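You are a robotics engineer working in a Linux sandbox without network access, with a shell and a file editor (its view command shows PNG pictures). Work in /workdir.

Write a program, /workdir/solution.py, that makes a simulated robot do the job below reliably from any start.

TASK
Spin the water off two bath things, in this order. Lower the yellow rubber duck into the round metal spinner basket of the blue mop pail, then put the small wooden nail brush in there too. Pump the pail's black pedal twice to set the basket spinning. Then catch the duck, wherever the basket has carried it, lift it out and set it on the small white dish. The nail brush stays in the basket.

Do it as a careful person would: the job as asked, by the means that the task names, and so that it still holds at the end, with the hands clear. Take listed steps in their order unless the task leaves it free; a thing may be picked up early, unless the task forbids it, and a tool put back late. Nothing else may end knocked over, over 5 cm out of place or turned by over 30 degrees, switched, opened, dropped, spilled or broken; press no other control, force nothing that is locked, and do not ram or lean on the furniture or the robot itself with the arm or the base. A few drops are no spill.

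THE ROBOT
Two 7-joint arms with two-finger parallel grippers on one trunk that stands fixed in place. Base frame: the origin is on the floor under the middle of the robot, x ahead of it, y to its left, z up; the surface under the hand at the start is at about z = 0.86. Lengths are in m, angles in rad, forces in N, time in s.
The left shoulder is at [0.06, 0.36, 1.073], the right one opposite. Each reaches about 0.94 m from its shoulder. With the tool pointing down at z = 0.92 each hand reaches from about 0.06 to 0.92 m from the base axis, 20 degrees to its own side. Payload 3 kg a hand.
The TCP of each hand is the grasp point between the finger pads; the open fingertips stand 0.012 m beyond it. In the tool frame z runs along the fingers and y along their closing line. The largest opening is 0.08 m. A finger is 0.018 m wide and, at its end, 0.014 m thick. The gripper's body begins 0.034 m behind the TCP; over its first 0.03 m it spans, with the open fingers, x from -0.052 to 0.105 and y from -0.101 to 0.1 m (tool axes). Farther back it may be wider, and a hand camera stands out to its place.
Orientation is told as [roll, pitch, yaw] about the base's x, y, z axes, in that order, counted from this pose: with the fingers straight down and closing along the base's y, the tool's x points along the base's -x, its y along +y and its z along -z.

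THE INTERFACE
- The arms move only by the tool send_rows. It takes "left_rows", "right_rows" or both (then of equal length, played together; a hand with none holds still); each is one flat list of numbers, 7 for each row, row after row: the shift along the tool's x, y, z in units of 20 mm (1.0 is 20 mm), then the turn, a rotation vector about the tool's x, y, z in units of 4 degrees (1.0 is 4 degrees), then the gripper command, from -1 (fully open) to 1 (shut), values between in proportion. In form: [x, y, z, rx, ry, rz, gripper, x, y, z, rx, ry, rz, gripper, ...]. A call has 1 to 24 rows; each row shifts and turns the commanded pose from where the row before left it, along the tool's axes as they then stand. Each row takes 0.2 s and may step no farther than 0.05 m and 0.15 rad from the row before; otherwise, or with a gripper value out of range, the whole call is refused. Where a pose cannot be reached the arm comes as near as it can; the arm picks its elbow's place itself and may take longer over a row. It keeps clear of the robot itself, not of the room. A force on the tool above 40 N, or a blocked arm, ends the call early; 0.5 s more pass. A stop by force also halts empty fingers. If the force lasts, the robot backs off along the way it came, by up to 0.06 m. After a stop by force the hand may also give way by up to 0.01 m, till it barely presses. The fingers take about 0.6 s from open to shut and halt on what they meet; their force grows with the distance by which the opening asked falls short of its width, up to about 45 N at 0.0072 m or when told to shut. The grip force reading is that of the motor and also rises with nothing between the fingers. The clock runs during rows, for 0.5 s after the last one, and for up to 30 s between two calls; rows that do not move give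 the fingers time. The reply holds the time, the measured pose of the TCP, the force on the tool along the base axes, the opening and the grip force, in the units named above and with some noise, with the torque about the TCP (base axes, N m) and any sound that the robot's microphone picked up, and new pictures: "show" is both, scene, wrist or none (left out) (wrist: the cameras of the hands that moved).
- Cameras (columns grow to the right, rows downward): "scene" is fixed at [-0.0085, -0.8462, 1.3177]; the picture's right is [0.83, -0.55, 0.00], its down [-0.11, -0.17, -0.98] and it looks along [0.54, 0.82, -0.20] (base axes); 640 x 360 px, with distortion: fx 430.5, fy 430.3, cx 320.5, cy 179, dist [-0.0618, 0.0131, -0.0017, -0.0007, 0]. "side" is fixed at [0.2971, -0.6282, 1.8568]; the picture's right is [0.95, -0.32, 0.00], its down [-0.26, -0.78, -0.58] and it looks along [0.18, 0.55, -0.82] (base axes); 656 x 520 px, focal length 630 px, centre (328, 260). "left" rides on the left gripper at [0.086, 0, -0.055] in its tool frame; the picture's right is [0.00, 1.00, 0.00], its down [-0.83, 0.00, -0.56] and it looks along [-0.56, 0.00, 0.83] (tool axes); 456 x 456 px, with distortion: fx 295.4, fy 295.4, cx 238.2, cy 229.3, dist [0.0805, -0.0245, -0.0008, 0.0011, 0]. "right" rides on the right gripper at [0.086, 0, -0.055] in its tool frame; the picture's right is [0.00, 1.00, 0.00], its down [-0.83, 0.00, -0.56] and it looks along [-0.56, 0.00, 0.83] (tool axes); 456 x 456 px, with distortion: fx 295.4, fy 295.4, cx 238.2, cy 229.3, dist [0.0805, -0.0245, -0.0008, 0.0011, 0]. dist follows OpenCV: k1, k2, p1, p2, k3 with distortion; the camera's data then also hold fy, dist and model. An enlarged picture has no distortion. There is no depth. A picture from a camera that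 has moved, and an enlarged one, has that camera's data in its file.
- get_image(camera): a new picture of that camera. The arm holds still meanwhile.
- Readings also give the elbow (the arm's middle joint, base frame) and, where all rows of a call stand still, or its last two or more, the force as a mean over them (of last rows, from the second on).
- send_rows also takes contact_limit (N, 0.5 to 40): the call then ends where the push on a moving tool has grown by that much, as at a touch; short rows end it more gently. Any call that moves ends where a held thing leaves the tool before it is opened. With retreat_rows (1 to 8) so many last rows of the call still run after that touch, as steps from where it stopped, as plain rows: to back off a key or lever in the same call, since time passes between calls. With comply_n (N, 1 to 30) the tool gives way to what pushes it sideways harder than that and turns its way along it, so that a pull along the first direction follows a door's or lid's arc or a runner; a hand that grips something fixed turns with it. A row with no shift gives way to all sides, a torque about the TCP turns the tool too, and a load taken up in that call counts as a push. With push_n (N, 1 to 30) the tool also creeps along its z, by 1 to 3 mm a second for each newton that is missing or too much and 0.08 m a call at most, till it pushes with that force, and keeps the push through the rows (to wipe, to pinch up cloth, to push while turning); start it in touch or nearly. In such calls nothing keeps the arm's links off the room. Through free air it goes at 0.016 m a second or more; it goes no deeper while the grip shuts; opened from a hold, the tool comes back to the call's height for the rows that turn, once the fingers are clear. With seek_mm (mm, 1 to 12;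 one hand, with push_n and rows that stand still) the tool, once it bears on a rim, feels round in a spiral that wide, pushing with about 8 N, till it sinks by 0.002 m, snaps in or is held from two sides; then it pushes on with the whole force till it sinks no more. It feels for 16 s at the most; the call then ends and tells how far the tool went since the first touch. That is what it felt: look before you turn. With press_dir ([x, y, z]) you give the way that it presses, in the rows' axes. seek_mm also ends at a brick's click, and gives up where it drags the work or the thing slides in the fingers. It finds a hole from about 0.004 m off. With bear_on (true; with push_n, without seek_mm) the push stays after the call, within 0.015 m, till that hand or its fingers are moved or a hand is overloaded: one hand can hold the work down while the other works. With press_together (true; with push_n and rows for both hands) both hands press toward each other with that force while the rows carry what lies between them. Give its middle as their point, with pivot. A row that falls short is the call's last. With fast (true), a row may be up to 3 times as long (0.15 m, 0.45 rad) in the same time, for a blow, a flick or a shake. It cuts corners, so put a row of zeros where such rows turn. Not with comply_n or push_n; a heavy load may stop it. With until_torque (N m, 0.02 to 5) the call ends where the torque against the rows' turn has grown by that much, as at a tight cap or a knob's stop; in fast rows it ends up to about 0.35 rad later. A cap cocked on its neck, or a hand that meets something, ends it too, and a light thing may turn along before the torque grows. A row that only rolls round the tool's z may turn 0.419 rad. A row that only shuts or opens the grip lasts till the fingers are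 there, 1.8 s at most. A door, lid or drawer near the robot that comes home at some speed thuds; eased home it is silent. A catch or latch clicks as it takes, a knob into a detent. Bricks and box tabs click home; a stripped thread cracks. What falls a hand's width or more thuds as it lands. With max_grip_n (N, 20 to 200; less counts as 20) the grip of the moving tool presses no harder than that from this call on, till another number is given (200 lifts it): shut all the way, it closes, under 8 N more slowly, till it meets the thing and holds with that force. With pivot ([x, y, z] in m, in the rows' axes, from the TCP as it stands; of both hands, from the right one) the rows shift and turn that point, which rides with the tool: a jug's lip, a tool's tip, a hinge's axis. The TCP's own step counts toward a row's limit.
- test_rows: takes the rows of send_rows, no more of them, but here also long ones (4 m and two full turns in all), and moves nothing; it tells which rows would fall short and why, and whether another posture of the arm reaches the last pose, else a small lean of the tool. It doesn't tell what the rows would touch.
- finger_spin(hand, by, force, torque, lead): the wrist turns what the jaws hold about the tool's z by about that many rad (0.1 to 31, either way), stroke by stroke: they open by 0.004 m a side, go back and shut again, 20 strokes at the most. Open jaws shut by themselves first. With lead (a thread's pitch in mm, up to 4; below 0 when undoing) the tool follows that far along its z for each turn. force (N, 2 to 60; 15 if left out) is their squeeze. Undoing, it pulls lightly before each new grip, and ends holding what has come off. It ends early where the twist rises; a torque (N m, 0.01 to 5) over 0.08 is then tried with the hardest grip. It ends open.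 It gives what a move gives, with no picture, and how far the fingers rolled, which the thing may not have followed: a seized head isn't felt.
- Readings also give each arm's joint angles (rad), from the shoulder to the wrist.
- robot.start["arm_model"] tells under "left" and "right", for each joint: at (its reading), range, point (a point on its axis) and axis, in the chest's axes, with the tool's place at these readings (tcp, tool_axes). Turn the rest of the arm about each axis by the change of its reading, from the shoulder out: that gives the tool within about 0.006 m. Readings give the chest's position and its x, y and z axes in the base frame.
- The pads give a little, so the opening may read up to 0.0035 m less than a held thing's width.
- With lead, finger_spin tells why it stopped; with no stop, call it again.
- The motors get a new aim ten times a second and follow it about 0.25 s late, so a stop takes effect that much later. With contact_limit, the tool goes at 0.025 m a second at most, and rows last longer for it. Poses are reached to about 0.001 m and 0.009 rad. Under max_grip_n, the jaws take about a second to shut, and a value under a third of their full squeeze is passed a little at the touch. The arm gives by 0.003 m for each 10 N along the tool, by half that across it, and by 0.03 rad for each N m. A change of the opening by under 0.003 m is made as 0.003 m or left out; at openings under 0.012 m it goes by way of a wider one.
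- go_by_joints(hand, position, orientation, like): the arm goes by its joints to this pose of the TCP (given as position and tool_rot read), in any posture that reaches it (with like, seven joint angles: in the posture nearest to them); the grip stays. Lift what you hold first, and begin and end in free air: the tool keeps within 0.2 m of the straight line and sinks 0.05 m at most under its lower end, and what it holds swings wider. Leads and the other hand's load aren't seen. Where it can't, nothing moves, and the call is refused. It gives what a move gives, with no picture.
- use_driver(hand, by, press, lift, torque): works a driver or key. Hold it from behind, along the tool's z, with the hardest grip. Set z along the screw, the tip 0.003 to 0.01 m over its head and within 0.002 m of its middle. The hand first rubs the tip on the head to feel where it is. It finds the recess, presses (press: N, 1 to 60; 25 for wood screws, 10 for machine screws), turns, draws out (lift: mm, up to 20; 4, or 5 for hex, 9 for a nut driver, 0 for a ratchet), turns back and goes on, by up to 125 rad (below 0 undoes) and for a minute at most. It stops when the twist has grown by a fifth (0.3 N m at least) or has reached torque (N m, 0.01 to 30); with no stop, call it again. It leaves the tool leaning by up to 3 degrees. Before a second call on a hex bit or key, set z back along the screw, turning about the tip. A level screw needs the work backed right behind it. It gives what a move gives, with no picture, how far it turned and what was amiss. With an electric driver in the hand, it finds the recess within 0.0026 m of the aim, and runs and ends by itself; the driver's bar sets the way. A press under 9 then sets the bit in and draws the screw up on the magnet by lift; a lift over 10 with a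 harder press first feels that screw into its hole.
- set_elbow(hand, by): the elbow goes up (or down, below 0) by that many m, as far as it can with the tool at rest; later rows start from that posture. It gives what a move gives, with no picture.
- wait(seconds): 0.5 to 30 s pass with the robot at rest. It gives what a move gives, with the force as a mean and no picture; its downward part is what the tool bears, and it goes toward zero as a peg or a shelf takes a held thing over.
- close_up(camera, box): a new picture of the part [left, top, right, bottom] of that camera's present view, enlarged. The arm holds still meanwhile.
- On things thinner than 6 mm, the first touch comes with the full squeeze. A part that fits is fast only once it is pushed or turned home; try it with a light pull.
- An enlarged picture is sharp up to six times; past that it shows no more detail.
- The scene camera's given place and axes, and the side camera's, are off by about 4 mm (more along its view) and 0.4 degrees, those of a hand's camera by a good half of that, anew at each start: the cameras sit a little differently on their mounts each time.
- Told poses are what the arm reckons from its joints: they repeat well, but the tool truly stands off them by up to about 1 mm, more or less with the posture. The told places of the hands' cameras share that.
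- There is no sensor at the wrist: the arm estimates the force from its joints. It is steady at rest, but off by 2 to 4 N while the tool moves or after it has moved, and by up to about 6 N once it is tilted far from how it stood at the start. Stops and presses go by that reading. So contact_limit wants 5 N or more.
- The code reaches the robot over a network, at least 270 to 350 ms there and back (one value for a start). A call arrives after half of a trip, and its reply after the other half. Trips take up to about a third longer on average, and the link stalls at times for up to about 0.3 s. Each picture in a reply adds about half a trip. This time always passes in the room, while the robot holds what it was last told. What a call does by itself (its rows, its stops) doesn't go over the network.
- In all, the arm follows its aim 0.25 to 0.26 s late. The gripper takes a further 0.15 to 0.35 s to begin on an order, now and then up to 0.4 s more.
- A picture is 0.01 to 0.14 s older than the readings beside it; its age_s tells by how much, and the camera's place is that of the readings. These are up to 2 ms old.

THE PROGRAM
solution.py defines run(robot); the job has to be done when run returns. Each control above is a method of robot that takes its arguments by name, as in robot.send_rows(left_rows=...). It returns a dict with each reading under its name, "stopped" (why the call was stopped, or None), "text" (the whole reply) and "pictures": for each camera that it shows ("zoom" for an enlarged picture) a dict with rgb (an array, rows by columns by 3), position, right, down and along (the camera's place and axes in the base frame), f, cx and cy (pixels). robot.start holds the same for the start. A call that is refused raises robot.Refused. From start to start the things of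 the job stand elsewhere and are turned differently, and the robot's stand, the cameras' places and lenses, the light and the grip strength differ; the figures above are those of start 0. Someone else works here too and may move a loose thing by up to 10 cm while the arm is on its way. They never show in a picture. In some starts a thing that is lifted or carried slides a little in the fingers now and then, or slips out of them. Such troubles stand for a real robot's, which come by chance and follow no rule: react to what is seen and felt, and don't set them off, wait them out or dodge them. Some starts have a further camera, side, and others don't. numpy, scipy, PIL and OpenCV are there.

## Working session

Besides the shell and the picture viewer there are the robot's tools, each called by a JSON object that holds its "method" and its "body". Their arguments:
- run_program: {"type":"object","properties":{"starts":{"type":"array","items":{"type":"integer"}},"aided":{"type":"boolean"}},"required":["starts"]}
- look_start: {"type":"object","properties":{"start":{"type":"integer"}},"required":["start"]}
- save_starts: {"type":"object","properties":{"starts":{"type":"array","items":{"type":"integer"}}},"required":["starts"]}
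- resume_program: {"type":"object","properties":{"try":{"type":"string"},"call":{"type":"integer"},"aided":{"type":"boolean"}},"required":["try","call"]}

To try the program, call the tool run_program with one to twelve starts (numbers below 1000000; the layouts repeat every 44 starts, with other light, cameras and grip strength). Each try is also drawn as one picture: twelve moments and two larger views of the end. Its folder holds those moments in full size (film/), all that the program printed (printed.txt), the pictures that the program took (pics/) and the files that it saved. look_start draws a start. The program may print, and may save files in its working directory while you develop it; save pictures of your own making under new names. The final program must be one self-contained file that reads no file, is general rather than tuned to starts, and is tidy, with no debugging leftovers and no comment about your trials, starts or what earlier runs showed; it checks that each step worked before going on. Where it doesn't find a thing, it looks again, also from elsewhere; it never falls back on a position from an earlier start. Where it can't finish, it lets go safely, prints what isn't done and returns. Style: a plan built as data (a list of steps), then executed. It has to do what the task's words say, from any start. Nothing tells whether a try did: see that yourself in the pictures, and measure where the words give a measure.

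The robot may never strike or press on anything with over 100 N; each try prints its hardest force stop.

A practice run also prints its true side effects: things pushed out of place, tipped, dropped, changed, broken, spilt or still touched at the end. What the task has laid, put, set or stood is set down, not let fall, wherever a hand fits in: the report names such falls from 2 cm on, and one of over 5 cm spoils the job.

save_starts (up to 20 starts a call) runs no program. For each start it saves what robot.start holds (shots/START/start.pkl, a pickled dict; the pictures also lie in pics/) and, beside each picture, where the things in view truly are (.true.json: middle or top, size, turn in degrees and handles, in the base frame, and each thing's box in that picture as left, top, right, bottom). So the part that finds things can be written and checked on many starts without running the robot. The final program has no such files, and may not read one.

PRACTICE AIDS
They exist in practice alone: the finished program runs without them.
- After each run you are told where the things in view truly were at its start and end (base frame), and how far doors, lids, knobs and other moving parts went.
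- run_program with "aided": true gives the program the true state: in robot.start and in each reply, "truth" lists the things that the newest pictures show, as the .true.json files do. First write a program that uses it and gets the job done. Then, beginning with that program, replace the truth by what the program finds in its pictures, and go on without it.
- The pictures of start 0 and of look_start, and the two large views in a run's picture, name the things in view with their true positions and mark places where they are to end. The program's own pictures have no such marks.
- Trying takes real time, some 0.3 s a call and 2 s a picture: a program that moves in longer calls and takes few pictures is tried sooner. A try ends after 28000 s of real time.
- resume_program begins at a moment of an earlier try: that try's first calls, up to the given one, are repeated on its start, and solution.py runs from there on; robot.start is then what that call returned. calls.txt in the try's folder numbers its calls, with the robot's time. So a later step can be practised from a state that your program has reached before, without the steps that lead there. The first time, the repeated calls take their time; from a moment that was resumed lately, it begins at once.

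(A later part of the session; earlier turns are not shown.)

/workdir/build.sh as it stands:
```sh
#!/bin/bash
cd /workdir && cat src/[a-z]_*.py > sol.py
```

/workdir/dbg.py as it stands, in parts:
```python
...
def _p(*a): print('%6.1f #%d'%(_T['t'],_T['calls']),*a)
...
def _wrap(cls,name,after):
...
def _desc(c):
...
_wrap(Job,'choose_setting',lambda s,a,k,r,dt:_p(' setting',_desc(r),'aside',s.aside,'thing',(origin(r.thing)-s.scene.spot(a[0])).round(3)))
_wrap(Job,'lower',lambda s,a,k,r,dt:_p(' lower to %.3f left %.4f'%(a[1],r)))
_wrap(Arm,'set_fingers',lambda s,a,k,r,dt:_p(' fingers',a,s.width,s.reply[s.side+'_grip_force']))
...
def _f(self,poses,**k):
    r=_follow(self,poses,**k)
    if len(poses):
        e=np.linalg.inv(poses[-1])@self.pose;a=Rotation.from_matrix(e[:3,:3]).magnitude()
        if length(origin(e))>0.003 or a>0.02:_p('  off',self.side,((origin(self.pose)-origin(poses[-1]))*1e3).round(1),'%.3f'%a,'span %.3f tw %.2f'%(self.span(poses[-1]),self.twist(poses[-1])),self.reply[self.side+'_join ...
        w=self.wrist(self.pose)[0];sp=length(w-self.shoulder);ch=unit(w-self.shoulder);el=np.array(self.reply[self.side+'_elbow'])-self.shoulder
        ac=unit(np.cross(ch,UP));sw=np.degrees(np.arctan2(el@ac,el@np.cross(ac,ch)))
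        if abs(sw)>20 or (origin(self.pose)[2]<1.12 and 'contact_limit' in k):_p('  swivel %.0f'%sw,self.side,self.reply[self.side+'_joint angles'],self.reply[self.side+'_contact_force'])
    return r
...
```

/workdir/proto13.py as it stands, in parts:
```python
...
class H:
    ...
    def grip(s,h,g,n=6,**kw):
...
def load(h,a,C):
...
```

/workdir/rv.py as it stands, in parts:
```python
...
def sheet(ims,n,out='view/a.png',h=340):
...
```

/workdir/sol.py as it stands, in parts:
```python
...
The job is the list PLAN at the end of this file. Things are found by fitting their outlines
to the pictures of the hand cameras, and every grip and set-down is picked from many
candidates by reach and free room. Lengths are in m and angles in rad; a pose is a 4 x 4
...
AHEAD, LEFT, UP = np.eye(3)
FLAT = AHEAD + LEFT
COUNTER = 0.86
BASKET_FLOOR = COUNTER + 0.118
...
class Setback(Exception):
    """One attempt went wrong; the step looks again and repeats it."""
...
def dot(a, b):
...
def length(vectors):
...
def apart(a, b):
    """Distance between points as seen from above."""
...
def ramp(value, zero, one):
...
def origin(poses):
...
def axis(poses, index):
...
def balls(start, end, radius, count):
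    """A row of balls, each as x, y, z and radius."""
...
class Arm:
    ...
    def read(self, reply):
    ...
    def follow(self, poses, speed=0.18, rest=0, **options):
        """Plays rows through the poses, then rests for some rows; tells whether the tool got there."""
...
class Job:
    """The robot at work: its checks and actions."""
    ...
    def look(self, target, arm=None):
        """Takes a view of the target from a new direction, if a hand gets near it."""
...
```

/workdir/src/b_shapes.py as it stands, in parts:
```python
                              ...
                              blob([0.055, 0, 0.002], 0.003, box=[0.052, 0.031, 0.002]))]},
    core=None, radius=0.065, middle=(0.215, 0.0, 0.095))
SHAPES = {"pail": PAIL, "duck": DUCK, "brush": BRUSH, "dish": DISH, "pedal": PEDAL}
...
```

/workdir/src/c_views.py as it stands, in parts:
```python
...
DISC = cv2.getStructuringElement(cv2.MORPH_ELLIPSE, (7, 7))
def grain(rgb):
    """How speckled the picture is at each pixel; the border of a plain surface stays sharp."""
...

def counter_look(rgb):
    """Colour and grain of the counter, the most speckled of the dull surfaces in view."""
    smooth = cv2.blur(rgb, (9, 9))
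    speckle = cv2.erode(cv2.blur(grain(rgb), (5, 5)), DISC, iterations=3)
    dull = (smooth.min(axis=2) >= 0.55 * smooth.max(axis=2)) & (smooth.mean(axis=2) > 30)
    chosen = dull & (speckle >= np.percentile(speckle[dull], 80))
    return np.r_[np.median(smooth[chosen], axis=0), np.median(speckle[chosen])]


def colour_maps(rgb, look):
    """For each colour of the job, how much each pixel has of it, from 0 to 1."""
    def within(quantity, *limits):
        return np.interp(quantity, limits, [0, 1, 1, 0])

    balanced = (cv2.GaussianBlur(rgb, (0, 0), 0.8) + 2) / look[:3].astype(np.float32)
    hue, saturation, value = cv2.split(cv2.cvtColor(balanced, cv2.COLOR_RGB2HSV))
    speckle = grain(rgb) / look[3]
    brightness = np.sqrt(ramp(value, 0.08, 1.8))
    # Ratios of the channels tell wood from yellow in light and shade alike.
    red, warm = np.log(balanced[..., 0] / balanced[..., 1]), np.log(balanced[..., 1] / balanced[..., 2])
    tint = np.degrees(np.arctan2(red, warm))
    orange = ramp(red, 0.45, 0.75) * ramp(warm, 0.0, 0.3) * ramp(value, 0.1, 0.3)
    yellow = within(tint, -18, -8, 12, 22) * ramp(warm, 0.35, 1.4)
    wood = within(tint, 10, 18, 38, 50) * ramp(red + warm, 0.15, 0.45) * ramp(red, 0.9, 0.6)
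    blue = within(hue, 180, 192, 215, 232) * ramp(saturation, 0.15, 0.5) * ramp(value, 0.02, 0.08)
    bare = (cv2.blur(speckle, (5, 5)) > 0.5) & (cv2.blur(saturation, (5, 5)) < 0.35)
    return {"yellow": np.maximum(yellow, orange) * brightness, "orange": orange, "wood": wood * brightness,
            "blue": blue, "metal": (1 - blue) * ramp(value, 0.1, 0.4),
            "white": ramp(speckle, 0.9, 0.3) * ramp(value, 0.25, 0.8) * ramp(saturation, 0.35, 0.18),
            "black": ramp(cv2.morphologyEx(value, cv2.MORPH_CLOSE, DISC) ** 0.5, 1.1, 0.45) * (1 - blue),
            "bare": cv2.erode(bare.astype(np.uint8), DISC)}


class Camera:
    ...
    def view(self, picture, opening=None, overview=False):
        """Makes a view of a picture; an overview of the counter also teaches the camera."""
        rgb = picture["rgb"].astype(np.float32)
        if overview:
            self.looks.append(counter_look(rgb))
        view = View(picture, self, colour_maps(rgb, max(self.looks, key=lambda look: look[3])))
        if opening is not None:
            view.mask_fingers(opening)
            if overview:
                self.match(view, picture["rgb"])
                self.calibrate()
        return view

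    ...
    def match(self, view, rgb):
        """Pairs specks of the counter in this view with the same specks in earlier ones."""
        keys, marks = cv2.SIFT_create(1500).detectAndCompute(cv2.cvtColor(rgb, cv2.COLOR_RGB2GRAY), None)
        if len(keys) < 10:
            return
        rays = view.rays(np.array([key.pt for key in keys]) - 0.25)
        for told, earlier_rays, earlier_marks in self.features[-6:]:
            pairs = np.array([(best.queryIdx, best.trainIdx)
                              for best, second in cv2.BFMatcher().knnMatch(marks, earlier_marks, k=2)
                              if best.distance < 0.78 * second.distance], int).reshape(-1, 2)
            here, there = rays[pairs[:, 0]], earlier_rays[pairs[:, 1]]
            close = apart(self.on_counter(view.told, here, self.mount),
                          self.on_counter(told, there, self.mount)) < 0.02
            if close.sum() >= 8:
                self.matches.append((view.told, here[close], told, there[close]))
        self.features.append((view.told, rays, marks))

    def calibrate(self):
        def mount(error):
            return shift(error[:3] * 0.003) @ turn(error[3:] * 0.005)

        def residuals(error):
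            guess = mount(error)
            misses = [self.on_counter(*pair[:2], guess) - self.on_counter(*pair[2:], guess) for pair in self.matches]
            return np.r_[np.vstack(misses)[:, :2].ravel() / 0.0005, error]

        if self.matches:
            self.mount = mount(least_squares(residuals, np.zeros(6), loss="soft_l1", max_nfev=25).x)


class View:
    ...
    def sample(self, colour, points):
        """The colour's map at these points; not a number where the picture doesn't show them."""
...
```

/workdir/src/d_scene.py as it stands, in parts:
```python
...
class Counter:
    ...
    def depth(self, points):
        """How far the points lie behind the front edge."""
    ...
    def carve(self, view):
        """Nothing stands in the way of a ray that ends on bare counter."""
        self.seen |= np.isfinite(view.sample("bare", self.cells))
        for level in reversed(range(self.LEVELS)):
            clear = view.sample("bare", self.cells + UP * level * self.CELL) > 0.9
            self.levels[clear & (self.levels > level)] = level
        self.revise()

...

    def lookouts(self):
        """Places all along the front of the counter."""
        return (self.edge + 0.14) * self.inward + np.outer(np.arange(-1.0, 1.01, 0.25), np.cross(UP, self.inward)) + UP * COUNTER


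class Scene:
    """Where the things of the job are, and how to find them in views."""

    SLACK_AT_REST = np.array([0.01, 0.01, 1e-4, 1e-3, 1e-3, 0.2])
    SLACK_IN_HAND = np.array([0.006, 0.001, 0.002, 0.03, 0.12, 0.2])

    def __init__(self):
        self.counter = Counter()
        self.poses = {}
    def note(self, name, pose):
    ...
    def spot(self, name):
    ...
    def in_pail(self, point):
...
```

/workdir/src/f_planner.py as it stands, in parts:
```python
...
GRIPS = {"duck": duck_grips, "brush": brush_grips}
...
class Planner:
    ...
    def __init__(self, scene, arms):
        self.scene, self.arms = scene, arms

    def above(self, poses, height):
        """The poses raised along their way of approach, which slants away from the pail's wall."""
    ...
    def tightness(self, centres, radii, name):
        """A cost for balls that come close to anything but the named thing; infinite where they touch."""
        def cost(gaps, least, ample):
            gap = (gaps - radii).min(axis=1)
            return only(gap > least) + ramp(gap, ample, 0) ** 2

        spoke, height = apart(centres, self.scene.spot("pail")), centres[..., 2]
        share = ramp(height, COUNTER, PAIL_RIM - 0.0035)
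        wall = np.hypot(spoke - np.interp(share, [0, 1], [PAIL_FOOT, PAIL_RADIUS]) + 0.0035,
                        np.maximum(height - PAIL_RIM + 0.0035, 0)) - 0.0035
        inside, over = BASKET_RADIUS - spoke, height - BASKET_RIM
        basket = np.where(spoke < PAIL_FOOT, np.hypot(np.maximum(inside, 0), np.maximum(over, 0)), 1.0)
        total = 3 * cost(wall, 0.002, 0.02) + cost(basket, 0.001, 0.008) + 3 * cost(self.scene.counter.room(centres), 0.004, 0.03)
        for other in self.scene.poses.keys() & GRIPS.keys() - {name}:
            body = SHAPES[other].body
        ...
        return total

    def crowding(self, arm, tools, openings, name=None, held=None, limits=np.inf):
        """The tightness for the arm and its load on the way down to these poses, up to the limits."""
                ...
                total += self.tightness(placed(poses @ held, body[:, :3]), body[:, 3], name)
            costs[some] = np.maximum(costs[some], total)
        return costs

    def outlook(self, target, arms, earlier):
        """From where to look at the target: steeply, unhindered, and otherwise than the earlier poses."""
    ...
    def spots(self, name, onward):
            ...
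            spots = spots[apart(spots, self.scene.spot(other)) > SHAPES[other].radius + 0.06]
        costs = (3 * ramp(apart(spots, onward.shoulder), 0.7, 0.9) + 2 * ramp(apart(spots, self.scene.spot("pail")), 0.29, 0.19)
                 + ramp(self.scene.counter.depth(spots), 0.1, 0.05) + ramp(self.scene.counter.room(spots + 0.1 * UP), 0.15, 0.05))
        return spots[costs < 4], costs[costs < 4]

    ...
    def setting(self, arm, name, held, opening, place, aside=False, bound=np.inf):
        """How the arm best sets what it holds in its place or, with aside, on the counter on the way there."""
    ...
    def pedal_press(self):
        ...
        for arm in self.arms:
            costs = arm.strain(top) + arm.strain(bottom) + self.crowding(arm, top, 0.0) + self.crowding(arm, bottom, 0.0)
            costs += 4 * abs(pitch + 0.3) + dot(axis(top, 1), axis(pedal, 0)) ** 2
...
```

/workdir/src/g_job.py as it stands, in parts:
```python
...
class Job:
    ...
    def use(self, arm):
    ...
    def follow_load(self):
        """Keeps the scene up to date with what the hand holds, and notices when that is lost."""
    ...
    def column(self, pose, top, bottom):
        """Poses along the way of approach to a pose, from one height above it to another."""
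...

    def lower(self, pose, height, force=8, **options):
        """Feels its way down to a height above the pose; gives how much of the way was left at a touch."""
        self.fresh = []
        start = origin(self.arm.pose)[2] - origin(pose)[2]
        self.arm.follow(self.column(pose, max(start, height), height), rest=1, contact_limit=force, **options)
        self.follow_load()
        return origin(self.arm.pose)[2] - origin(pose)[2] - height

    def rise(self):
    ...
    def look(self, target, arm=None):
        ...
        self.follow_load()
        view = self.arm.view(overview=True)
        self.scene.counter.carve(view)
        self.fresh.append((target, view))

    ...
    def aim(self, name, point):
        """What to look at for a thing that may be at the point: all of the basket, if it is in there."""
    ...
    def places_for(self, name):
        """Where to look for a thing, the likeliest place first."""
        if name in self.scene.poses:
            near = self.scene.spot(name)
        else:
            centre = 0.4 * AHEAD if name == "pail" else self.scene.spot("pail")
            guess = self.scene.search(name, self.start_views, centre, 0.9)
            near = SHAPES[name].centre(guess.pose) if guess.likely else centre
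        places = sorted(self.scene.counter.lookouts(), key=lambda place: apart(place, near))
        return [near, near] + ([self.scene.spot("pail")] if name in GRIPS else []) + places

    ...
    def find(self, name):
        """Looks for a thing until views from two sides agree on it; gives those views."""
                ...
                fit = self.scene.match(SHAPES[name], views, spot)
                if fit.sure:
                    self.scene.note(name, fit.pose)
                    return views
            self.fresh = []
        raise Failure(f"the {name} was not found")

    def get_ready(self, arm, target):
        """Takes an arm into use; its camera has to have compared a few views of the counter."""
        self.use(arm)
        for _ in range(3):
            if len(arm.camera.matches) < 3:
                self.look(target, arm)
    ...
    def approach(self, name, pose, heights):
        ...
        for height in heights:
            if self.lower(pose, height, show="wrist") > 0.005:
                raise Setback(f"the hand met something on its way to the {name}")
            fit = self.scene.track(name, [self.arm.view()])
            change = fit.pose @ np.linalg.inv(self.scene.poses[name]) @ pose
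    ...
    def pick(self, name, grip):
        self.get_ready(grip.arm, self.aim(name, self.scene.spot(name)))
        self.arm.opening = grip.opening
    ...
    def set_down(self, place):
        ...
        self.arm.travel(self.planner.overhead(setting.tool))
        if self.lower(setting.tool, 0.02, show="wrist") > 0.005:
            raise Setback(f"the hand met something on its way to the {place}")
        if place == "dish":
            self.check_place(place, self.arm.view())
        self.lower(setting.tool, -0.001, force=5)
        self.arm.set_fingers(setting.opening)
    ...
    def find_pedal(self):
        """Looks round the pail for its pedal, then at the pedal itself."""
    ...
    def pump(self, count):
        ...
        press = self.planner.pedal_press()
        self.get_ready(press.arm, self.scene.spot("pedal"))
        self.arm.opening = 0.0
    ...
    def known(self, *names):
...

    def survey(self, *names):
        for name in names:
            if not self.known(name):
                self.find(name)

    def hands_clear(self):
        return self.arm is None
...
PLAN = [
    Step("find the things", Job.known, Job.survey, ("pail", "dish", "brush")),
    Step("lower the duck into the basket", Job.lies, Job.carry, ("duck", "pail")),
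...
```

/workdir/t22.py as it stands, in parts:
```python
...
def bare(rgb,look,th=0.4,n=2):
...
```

View /workdir/view/a.png

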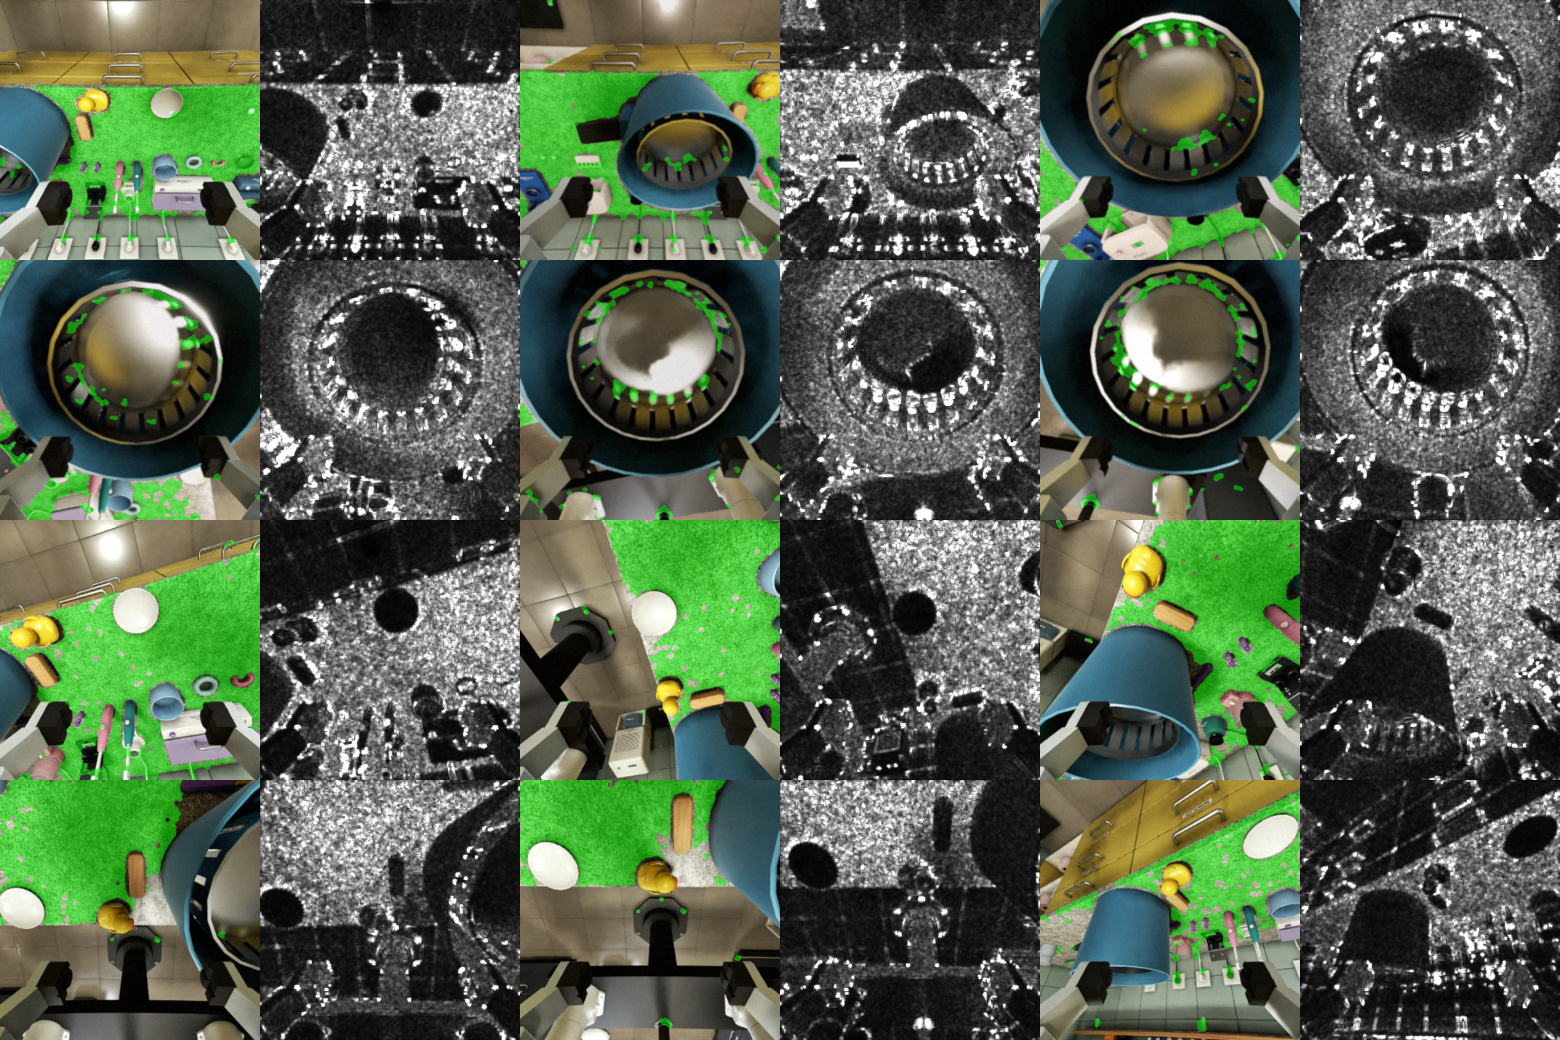

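```bash
cd /workdir && python3 - <<'EOF'
def sub(f,a,b):
    s=open(f).read();assert s.count(a)==1,(f,a,s.count(a));open(f,'w').write(s.replace(a,b))
f='src/c_views.py'
s=open(f).read()
a=s.index('def counter_look');b=s.index('def colour_maps')
s=s[:a]+'''def mottle(rgb):
    """How much the picture varies in every direction around each pixel; lines and edges don't count."""
    grey = np.log(cv2.GaussianBlur(rgb.mean(axis=2), (0, 0), 0.9) + 30)
    return cv2.blur(np.sqrt(np.maximum(cv2.cornerMinEigenVal(grey, 5), 0)), (3, 3))


def counter_look(rgb):
    """Colour, grain and mottle of the counter, the most mottled of the dull surfaces in view."""
    smooth, mottled = cv2.blur(rgb, (9, 9)), mottle(rgb)
    even = cv2.erode(mottled, DISC, iterations=3)
    dull = (smooth.min(axis=2) >= 0.55 * smooth.max(axis=2)) & (smooth.mean(axis=2) > 30)
    chosen = dull & (even >= np.percentile(even[dull], 80))
    return np.median(np.dstack([smooth, grain(rgb), mottled])[chosen], axis=0)


def bare_counter(rgb, look):
    """The large patches that look like the counter's top."""
    balanced = (cv2.blur(rgb, (7, 7)) + 2) / look[:3]
    alike = (balanced.min(axis=2) > 0.72 * balanced.max(axis=2)) & (balanced.mean(axis=2) > 0.2)
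    mask = cv2.medianBlur((alike & (mottle(rgb) > 0.35 * look[4])).astype(np.uint8), 7)
    mask = cv2.erode(cv2.morphologyEx(mask, cv2.MORPH_OPEN, DISC, iterations=2), DISC)
    _, labels, stats, _ = cv2.connectedComponentsWithStats(mask)
    return mask * (stats[labels, cv2.CC_STAT_AREA] > 1500)


'''+s[b:]
open(f,'w').write(s)
sub(f,"""    bare = (cv2.blur(speckle, (5, 5)) > 0.5) & (cv2.blur(saturation, (5, 5)) < 0.35)\n""","")
sub(f,'"bare": cv2.erode(bare.astype(np.uint8), DISC)}','"bare": bare_counter(rgb, look)}')
sub(f,"key=lambda look: look[3]","key=lambda look: look[4]")
sub(f,"""        keys, marks = cv2.SIFT_create(1500).detectAndCompute(cv2.cvtColor(rgb, cv2.COLOR_RGB2GRAY), None)
        if len(keys) < 10:""","""        grey, bare = cv2.cvtColor(rgb, cv2.COLOR_RGB2GRAY), (view.maps["bare"] > 0).astype(np.uint8)
        keys, marks = cv2.SIFT_create(contrastThreshold=0.02).detectAndCompute(grey, bare)
        if len(keys) < 20:""")
sub(f,"if close.sum() >= 8:","if close.sum() >= 20:")
sub(f,"""loss="soft_l1", max_nfev=25).x)""","""loss="soft_l1", bounds=(-3, 3), max_nfev=25).x)""")
EOF
./build.sh; python3 t21.py runs/019_start6 14 16 17 19 21 25 26 31 35 38; cat t14.py
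```

```text
000_l look [1.4430e+02 1.3740e+02 1.1711e+02 1.4000e-01 5.0000e-02] matches [] mount [0. 0. 0.] [0. 0. 0.] edge 0 0.60
000_r look [1.4115e+02 1.2983e+02 1.0883e+02 9.0000e-02 4.0000e-02] matches [] mount [0. 0. 0.] [0. 0. 0.] edge 0 0.60
014_l look [1.2300e+02 1.1588e+02 9.5310e+01 1.8000e-01 6.0000e-02] matches [243] mount [ 1.7 -0.5 -4.2] [-3.8 -3.1  2.4] edge 0 0.60
016_l look [1.4459e+02 1.3686e+02 1.1593e+02 1.8000e-01 6.0000e-02] matches [68, 539] mount [ 0.7 -0.5 -3.7] [-4.  -2.2  0.3] edge 0 0.60
017_l look [1.1033e+02 1.0020e+02 8.0010e+01 1.9000e-01 7.0000e-02] matches [65, 149, 61] mount [ 0.4 -0.5 -3.2] [-3.7 -1.7  0.7] edge 0 0.60
019_l look [9.790e+01 8.938e+01 6.903e+01 2.000e-01 7.000e-02] matches [45, 233, 573, 301] mount [ 0.2 -0.9 -3. ] [-4.4 -1.4  1.7] edge 0 0.60
021_l look [1.1048e+02 1.0227e+02 8.1570e+01 1.8000e-01 6.0000e-02] matches [25, 183, 285, 212, 564] mount [ 0.1 -0.8 -3. ] [-4.1 -1.1  1.6] edge 0 0.60
025_l look [1.6342e+02 1.5670e+02 1.3648e+02 1.3000e-01 5.0000e-02] matches [117, 94, 21, 47, 32] mount [ 0.  -0.8 -2.9] [-4.1 -1.1  1.9] edge -1 0.59
026_l look [5.977e+01 5.932e+01 5.215e+01 4.000e-02 2.000e-02] matches [] mount [ 0.  -0.8 -2.9] [-4.1 -1.1  1.9] edge -1 0.59
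031_r look [1.0590e+02 1.0173e+02 8.3370e+01 4.0000e-02 2.0000e-02] matches [] mount [0. 0. 0.] [0. 0. 0.] edge 1 0.57
035_r look [6.789e+01 6.386e+01 5.505e+01 4.000e-02 2.000e-02] matches [] mount [0. 0. 0.] [0. 0. 0.] edge 1 0.57
038_r look [1.5749e+02 1.4653e+02 1.2570e+02 7.0000e-02 3.0000e-02] matches [] mount [0. 0. 0.] [0. 0. 0.] edge 0 0.58
import sys,time,os,lib
from sol import *
class R:pass
ims=[]
for s in [int(x) for x in sys.argv[1:]]:
    d,t=lib.load(s)
    r=R();r.start=d;job=Job(r);c=job.scene.counter
    im=np.dstack([(c.levels==0)*255,ndimage.binary_opening((c.levels==0),np.ones((7,7)))*255,255-c.levels*28]).astype(np.uint8)
    im[abs(c.depth(c.cells))<0.005]=(0,0,255)
    im=cv2.resize(im[::-1,::-1],None,fx=2,fy=2,interpolation=cv2.INTER_NEAREST);cv2.putText(im,str(s),(5,20),0,0.7,(0,255,255),2);ims.append(im)
while len(ims)%3:ims.append(ims[0]*0)
cv2.imwrite('view/a.png',np.vstack([np.hstack(ims[i:i+3]) for i in range(0,len(ims),3)]))
```

View /workdir/view/a.png

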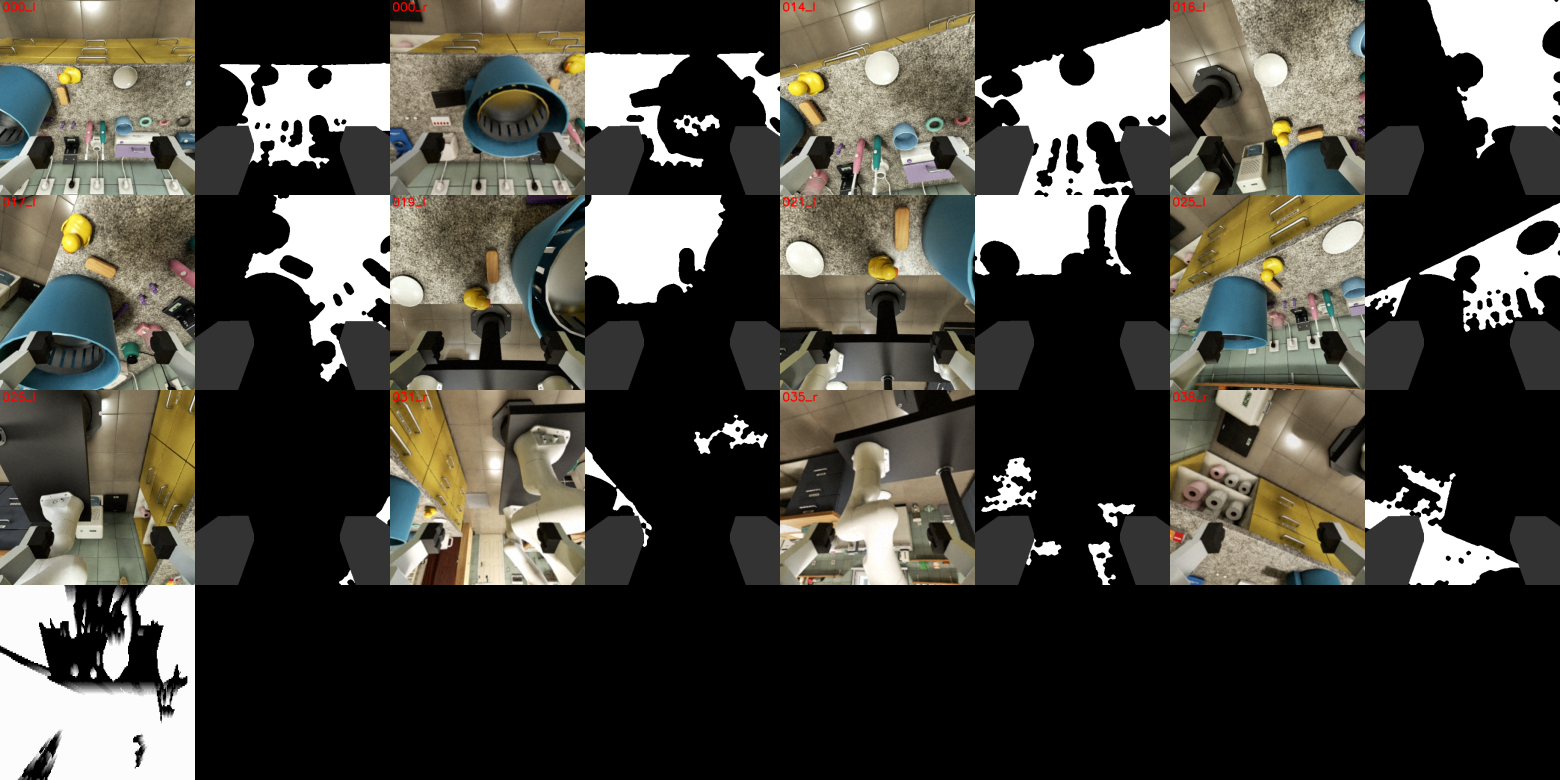

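```bash
cd /workdir && python3 - <<'EOF'
def sub(f,a,b):
    s=open(f).read();assert s.count(a)==1,(f,a,s.count(a));open(f,'w').write(s.replace(a,b))
sub('src/c_views.py','ramp(speckle, 0.9, 0.3)','ramp(speckle, 0.52, 0.17)')
sub('src/b_shapes.py',"core=None, radius=0.065, middle=(0.215, 0.0, 0.095))","core=None, radius=0.065, middle=(0.215, 0.0, 0.095),\n    body=np.vstack([balls([0.14, 0, height], [0.245, 0, height], 0.042, 4) for height in (0.03, 0.08)]))")
f='src/d_scene.py'
sub(f,'''        self.seen |= np.isfinite(view.sample("bare", self.cells))
        for level in reversed(range(self.LEVELS)):
            clear = view.sample("bare", self.cells + UP * level * self.CELL) > 0.9
''','''        near = apart(self.cells, view.eye) < 0.6
        self.seen |= near & np.isfinite(view.sample("bare", self.cells))
        for level in reversed(range(self.LEVELS)):
            clear = near & (view.sample("bare", self.cells + UP * level * self.CELL) > 0.9)
''')
s=open(f).read();a=s.index('    def lookouts');b=s.index('class Scene')
s=s[:a]+'''    def lookouts(self, centre):
        """Places along the front of the counter, to both sides of the centre."""
        middle = centre * FLAT + (0.14 - self.depth(centre)) * self.inward + UP * COUNTER
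        return middle + np.outer([-0.45, -0.25, 0.0, 0.25, 0.5, 0.7], np.cross(UP, self.inward))


'''+s[b:]
open(f,'w').write(s)
f='src/f_planner.py'
sub(f,"for other in self.scene.poses.keys() & GRIPS.keys() - {name}:",'for other in self.scene.poses.keys() - {"pail", "dish", name}:')
sub(f,"self.crowding(arm, top, 0.0) + self.crowding(arm, bottom, 0.0)",'self.crowding(arm, top, 0.0, "pedal") + self.crowding(arm, bottom, 0.0, "pedal")')
sub(f,"        self.scene, self.arms = scene, arms\n","        self.scene, self.arms = scene, arms\n        self.mishaps = []   # tool poses that were aimed for when the hand met something\n")
sub(f,"""            costs[some] = np.maximum(costs[some], total)
""","""            costs[some] = np.maximum(costs[some], total)
        for pose in self.mishaps:
            costs += 3 * ramp(length(origin(tools) - origin(pose)), 0.06, 0.02) * ramp(dot(axis(tools, 0), axis(pose, 0)), 0.6, 1)
""")
sub(f,"""        costs = (3 * ramp(apart(spots, onward.shoulder), 0.7, 0.9) + 2 * ramp(apart(spots, self.scene.spot("pail")), 0.29, 0.19)
""","""        costs = (3 * ramp(apart(spots, onward.shoulder), 0.7, 0.9) + 2 * ramp(apart(spots, self.scene.spot("pail")), 0.29, 0.19)
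                 + 2 * ramp(apart(spots, self.scene.spot("pedal")), 0.2, 0.12)
""")
f='src/g_job.py'
sub(f,'''        """Feels its way down to a height above the pose; gives how much of the way was left at a touch."""
        self.fresh = []
        start = origin(self.arm.pose)[2] - origin(pose)[2]
        self.arm.follow(self.column(pose, max(start, height), height), rest=1, contact_limit=force, **options)
        self.follow_load()
        return origin(self.arm.pose)[2] - origin(pose)[2] - height
''','''        """Feels its way down to a height above the pose; a touch before that is a setback, but for some slack."""
        self.fresh = []
        start = origin(self.arm.pose)[2] - origin(pose)[2]
        self.arm.follow(self.column(pose, max(start, height), height), rest=1, contact_limit=force, **options)
        self.follow_load()
        if origin(self.arm.pose)[2] - origin(pose)[2] > height + slack:
            self.planner.mishaps.append(pose)
            raise Setback("the hand met something on its way down")
''')
sub(f,"def lower(self, pose, height, force=8, **options):","def lower(self, pose, height, force=8, slack=0.006, **options):")
sub(f,'''            if self.lower(pose, height, show="wrist") > 0.005:
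                raise Setback(f"the hand met something on its way to the {name}")
''','''            self.lower(pose, height, show="wrist")
''')
sub(f,'''        if self.lower(setting.tool, 0.02, show="wrist") > 0.005:
            raise Setback(f"the hand met something on its way to the {place}")
''','''        self.lower(setting.tool, 0.02, show="wrist")
''')
sub(f,"self.lower(setting.tool, -0.001, force=5)","self.lower(setting.tool, -0.001, force=5, slack=0.012)")
sub(f,'''        view = self.arm.view(overview=True)
        self.scene.counter.carve(view)
''','''        view = self.arm.view(overview=target[2] < BASKET_FLOOR)
        if target[2] < BASKET_FLOOR:
            self.scene.counter.carve(view)
''')
sub(f,'''        if name in self.scene.poses:
            near = self.scene.spot(name)
        else:
            centre = 0.4 * AHEAD if name == "pail" else self.scene.spot("pail")
''','''        centre = self.scene.spot("pail") if self.known("pail") else 0.4 * AHEAD
        if self.known(name):
            near = self.scene.spot(name)
        else:
''')
sub(f,'''self.scene.counter.lookouts(), key''','''self.scene.counter.lookouts(centre), key''')
sub(f,'''([self.scene.spot("pail")] if name in GRIPS else [])''','''([centre] if name in GRIPS else [])''')
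sub(f,'''    def get_ready(self, arm, target):
        """Takes an arm into use; its camera has to have compared a few views of the counter."""
        self.use(arm)
        for _ in range(3):
''','''    def get_ready(self, arm):
        """Takes an arm into use; its camera has to have compared a few views of the counter."""
        self.use(arm)
        places = self.scene.counter.lookouts(self.scene.spot("pail"))
        target = min(places[~self.scene.in_pail(places)], key=lambda place: abs(apart(place, arm.shoulder) - 0.55))
        for _ in range(3):
''')
sub(f,"self.get_ready(grip.arm, self.aim(name, self.scene.spot(name)))","self.get_ready(grip.arm)")
sub(f,'self.get_ready(press.arm, self.scene.spot("pedal"))',"self.get_ready(press.arm)")
sub(f,'''            if fit.sure:
                self.scene.note("pedal", fit.pose)
''','''            if fit.sure:
                self.find("pail")
                self.scene.note("pedal", fit.pose)
''')
sub(f,'''    def survey(self, *names):
        for name in names:
            if not self.known(name):
                self.find(name)
''','''    def survey(self, *names):
        self.find_pedal()
        for name in names:
            if not self.known(name):
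                self.find(name)
''')
sub(f,'("pail", "dish", "brush")','("pail", "pedal", "dish", "brush")')
s=open('dbg.py').read()
s=s.replace("""_wrap(Job,'lower',lambda s,a,k,r,dt:_p(' lower to %.3f left %.4f'%(a[1],r)))""","""_wrap(Job,'lower',lambda s,a,k,r,dt:_p(' lower to %.3f left %.4f'%(a[1],origin(s.arm.pose)[2]-origin(a[0])[2]-a[1])))
_wrap(Planner,'transfer',lambda s,a,k,r,dt:_p('  transfer',a,k.get('aside',''),'%.1f'%r[0],_desc(r[1]),'>',_desc(r[2])))
_wrap(Camera,'calibrate',lambda s,a,k,r,dt:_p('  mount',(origin(s.mount)*1e3).round(1),(Rotation.from_matrix(s.mount[:3,:3]).as_rotvec()*1e3).round(1),len(s.matches),sum(len(m[1]) for m in s.matches),'%.1fs'%dt) if s.matches else 0)""")
s=s.replace("if abs(sw)>20 or (origin(self.pose)[2]<1.12 and 'contact_limit' in k):","if abs(sw)>35 or (origin(self.pose)[2]<1.12 and abs(sw)>18):")
open('dbg.py','w').write(s)
EOF
./mk.sh; (python3 t12.py $(seq 0 2 47) > view/t12a.txt &  python3 t12.py $(seq 1 2 47) 61 62 > view/t12b.txt; wait); sort -n view/t12a.txt view/t12b.txt | cut -c1-130
```

```text
 0 edge  -11 0.238 | pail 0.63    0.8 | dish 0.77    0.1 | brush 0.58    0.9 | duck 0.43    1.0 | pedal 0.42 0.1 7.9s
 1 edge    1 0.128 | pail 0.61    2.3 | dish 0.51    5.7 | brush 0.38    7.1 | duck 0.55    4.3 | pedal 0.38 0.0 6.7s
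 2 edge    7 0.088 | pail 0.89    3.0 | dish 0.79    1.8 | brush 0.78    1.1 | duck 0.58    0.7 | pedal 0.23 6.3 6.6s
 3 edge    0 0.140 | pail 0.66    5.7 | dish 0.78    7.1 | brush 0.66    5.9 | duck 0.53    5.3 | pedal 0.37 0.3 6.3s
 4 edge    0 0.140 | pail 0.73    3.3 | dish 0.80    4.3 | brush 0.70    1.9 | duck 0.51    3.7 | pedal 0.59 0.3 7.8s
 5 edge    0 0.140 | pail 0.80    3.1 | dish 0.58    1.0 | brush 0.83    4.3 | duck 0.56    5.4 | pedal 0.61 -0.0 6.1s
 6 edge    0 0.130 | pail 0.53    2.0 | dish 0.62    3.7 | brush 0.60    1.7 | duck 0.45    1.5 | pedal 0.48 -0.5 7.5s
 7 edge   -9 0.181 | pail 0.71    3.3 | dish 0.61    0.3 | brush 0.65    3.9 | duck 0.41    1.7 | pedal 0.27 0.2 3.2s
 8 edge    0 0.140 | pail 0.68    2.2 | dish 0.80    1.0 | brush 0.75    2.4 | duck 0.54    0.9 | pedal 0.30 0.2 7.7s
 9 edge    1 0.128 | pail 0.77    2.0 | dish 0.64    5.8 | brush 0.65    2.1 | duck 0.49    2.9 | pedal 0.58 0.5 5.6s
10 edge   -9 0.202 | pail 0.49    1.9 | dish 0.64    7.3 | brush 0.72    7.1 | duck 0.42    4.0 | pedal 0.33 -0.2 6.4s
11 edge    0 0.140 | pail 0.74    2.6 | dish 0.75    1.5 | brush 0.73    2.8 | duck 0.56    2.8 | pedal 0.55 0.2 6.7s
12 edge    1 0.128 | pail 0.70    6.2 | dish 0.46    6.4 | brush 0.66    6.1 | duck 0.53    4.8 | pedal 0.44 0.5 8.3s
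13 edge    5 0.167 | pail 0.71    2.9 | dish 0.88    1.6 | brush 0.70    0.6 | duck 0.47    0.5 | pedal 0.37 -0.5 4.6s
14 edge  -20 0.203 | pail 0.70    3.4 | dish 0.80    8.7 | brush 0.68    7.7 | duck 0.45    2.8 | pedal 0.15 -0.0 6.6s
15 edge   -1 0.143 | pail 0.63    0.7 | dish 0.73    5.8 | brush 0.77    2.7 | duck 0.61    3.2 | pedal 0.41 -0.3 5.7s
16 edge  -21 0.173 | pail 0.64    1.1 | dish 0.48    1.7 | brush 0.75    6.7 | duck 0.49    2.6 | pedal 0.37 -0.2 6.6s
17 edge   -1 0.143 | pail 0.82    2.1 | dish 0.87    4.3 | brush 0.79    3.0 | duck 0.58    2.1 | pedal 0.22 11.8 6.2s
18 edge   -0 0.144 | pail 0.66    2.2 | dish 0.81    3.0 | brush 0.66    3.1 | duck 0.55    4.2 | pedal 0.38 0.0 8.8s
19 edge    0 0.140 | pail 0.72    6.5 | dish 0.89    5.0 | brush 0.55    7.5 | duck 0.49    4.5 | pedal 0.48 0.2 5.9s
20 edge    0 0.140 | pail 0.69    2.5 | dish 0.94    0.2 | brush 0.71    2.1 | duck 0.44    1.9 | pedal 0.51 -0.0 7.5s
21 edge   -7 0.074 | pail 0.43   14.0 | dish 0.46    3.0 | brush 0.43  960.1 | duck 0.37    1.6 | pedal 0.23 -144.1 4.9s
22 edge  -19 0.284 | pail 0.66    1.2 | dish 0.82    1.7 | brush 0.77    2.4 | duck 0.05  422.4 | pedal 0.24 0.1 7.1s
23 edge    0 0.140 | pail 0.73    3.3 | dish 0.68    6.7 | brush 0.44    3.0 | duck 0.44    4.2 | pedal 0.55 0.4 5.2s
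24 edge   -9 0.161 | pail 0.63    2.3 | dish 0.66    2.6 | brush 0.74    2.1 | duck 0.56    2.5 | pedal 0.43 0.1 6.4s
25 edge  -16 0.291 | pail 0.71    1.2 | dish 0.93    1.8 | brush 0.70    2.6 | duck 0.57    3.2 | pedal 0.34 -0.6 5.9s
26 edge    0 0.140 | pail 0.74    1.4 | dish 0.70    1.9 | brush 0.74    1.7 | duck 0.63    2.5 | pedal 0.60 -0.1 7.7s
27 edge    0 0.120 | pail 0.70    0.6 | dish 0.56    4.6 | brush 0.60    3.6 | duck 0.57    1.6 | pedal 0.35 -0.3 6.0s
28 edge    0 0.130 | pail 0.81    3.2 | dish 0.80    1.8 | brush 0.59    5.2 | duck 0.55    0.3 | pedal 0.33 0.1 7.8s
29 edge  -24 0.160 | pail 0.69    5.6 | dish 0.55  386.9 | brush 0.67   16.8 | duck 0.55    2.6 | pedal 0.27 -0.2 6.4s
30 edge    1 0.128 | pail 0.59    1.8 | dish 0.50    6.2 | brush 0.52    8.1 | duck 0.39    0.8 | pedal 0.44 -0.0 7.7s
31 edge    0 0.140 | pail 0.69    4.3 | dish 0.51    4.9 | brush 0.71    2.1 | duck 0.58    2.7 | pedal 0.56 -0.3 5.6s
32 edge    0 0.140 | pail 0.78    2.5 | dish 0.80    2.4 | brush 0.82    1.3 | duck 0.60    1.4 | pedal 0.48 -0.6 7.8s
33 edge    0 0.120 | pail 0.85    3.7 | dish 0.75    5.2 | brush 0.77    3.6 | duck 0.51    4.0 | pedal 0.40 0.5 2.9s
34 edge   -1 0.137 | pail 0.61    5.0 | dish 0.55    3.6 | brush 0.47    2.8 | duck 0.41    4.0 | pedal 0.30 0.1 9.0s
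35 edge    8 0.158 | pail 0.68    5.8 | dish 0.63    6.0 | brush 0.48   10.8 | duck 0.40    6.4 | pedal 0.35 -0.6 3.2s
36 edge    0 0.130 | pail 0.68    3.1 | dish 0.94    0.4 | brush 0.78    1.5 | duck 0.65    0.7 | pedal 0.43 0.2 7.9s
37 edge  -11 0.229 | pail 0.72    0.1 | dish 0.89    3.9 | brush 0.47   17.4 | duck none | pedal 0.51 -0.2 3.0s
38 edge   -6 0.188 | pail 0.66    4.3 | dish 0.63    3.9 | brush 0.72    2.8 | duck 0.50    2.9 | pedal 0.35 -0.3 6.9s
39 edge    1 0.128 | pail 0.77    2.0 | dish 0.60    2.6 | brush 0.87    5.8 | duck 0.56    1.6 | pedal 0.41 0.1 6.4s
40 edge   -0 0.143 | pail 0.78    2.6 | dish 0.91    2.3 | brush 0.75    0.8 | duck 0.54    3.9 | pedal 0.33 -0.2 6.9s
41 edge    0 0.140 | pail 0.73    0.4 | dish 0.81    2.8 | brush 0.54   10.4 | duck 0.55    3.5 | pedal 0.48 -0.3 5.7s
42 edge    0 0.130 | pail 0.72    1.9 | dish 0.72    1.2 | brush 0.60    1.6 | duck 0.53    0.6 | pedal 0.36 0.2 8.0s
43 edge    0 0.140 | pail 0.74    2.2 | dish 0.65    1.7 | brush 0.71    3.8 | duck 0.42    2.1 | pedal 0.58 0.2 6.1s
44 edge   -1 0.128 | pail 0.51    2.0 | dish 0.52    4.2 | brush 0.43    1.7 | duck 0.35    2.4 | pedal 0.36 -0.2 6.8s
45 edge    0 0.120 | pail 0.72    4.0 | dish 0.68    2.3 | brush 0.64    1.2 | duck 0.57    2.3 | pedal 0.28 -0.2 6.2s
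46 edge    2 0.144 | pail 0.86    3.6 | dish 0.77    1.4 | brush 0.70    2.7 | duck 0.53    1.6 | pedal 0.30 -0.3 8.0s
47 edge    0 0.140 | pail 0.69    2.9 | dish 0.83    4.4 | brush 0.69    3.6 | duck 0.46    2.9 | pedal 0.57 -0.3 6.1s
61 edge   -1 0.171 | pail 0.75    4.8 | dish 0.88    6.0 | brush 0.61    6.8 | duck 0.58    4.7 | pedal 0.17 0.4 5.5s
62 edge   -0 0.136 | pail 0.57    3.1 | dish 0.75    1.9 | brush 0.71    2.0 | duck 0.57    3.6 | pedal 0.29 -0.2 8.8s
```

```bash
cd /workdir && cat > t14.py <<'EOF'
import sys,time,os,lib,rv
from sol import *
class R:pass
ims=[]
for s in [int(x) for x in sys.argv[1:]]:
    d,t=lib.load(s)
    r=R();r.start=d;job=Job(r);c=job.scene.counter
    for v,k in zip(job.start_views,('left','right')):
        im=d['pictures'][k]['rgb'][:,:,::-1].copy();b=v.maps['bare']>0;im[b]=im[b]*0.5+np.array([0,127,0]);ims.append(im)
    im=np.dstack([(c.levels==0)*255,ndimage.binary_opening((c.levels==0),np.ones((7,7)))*255,(255-c.levels*28)*c.seen+60*c.seen*(c.levels==9)]).astype(np.uint8)
    im[abs(c.depth(c.cells))<0.005]=(0,0,255)
    im=cv2.resize(im[::-1,::-1][:,47:182],None,fx=3,fy=3,interpolation=cv2.INTER_NEAREST);cv2.putText(im,str(s),(5,30),0,1,(0,255,255),2);ims.append(im)
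rv.sheet(ims,6,h=260)
EOF
python3 t14.py 0 14 16 22 25 29 35 37
```

```text
(no output)
```

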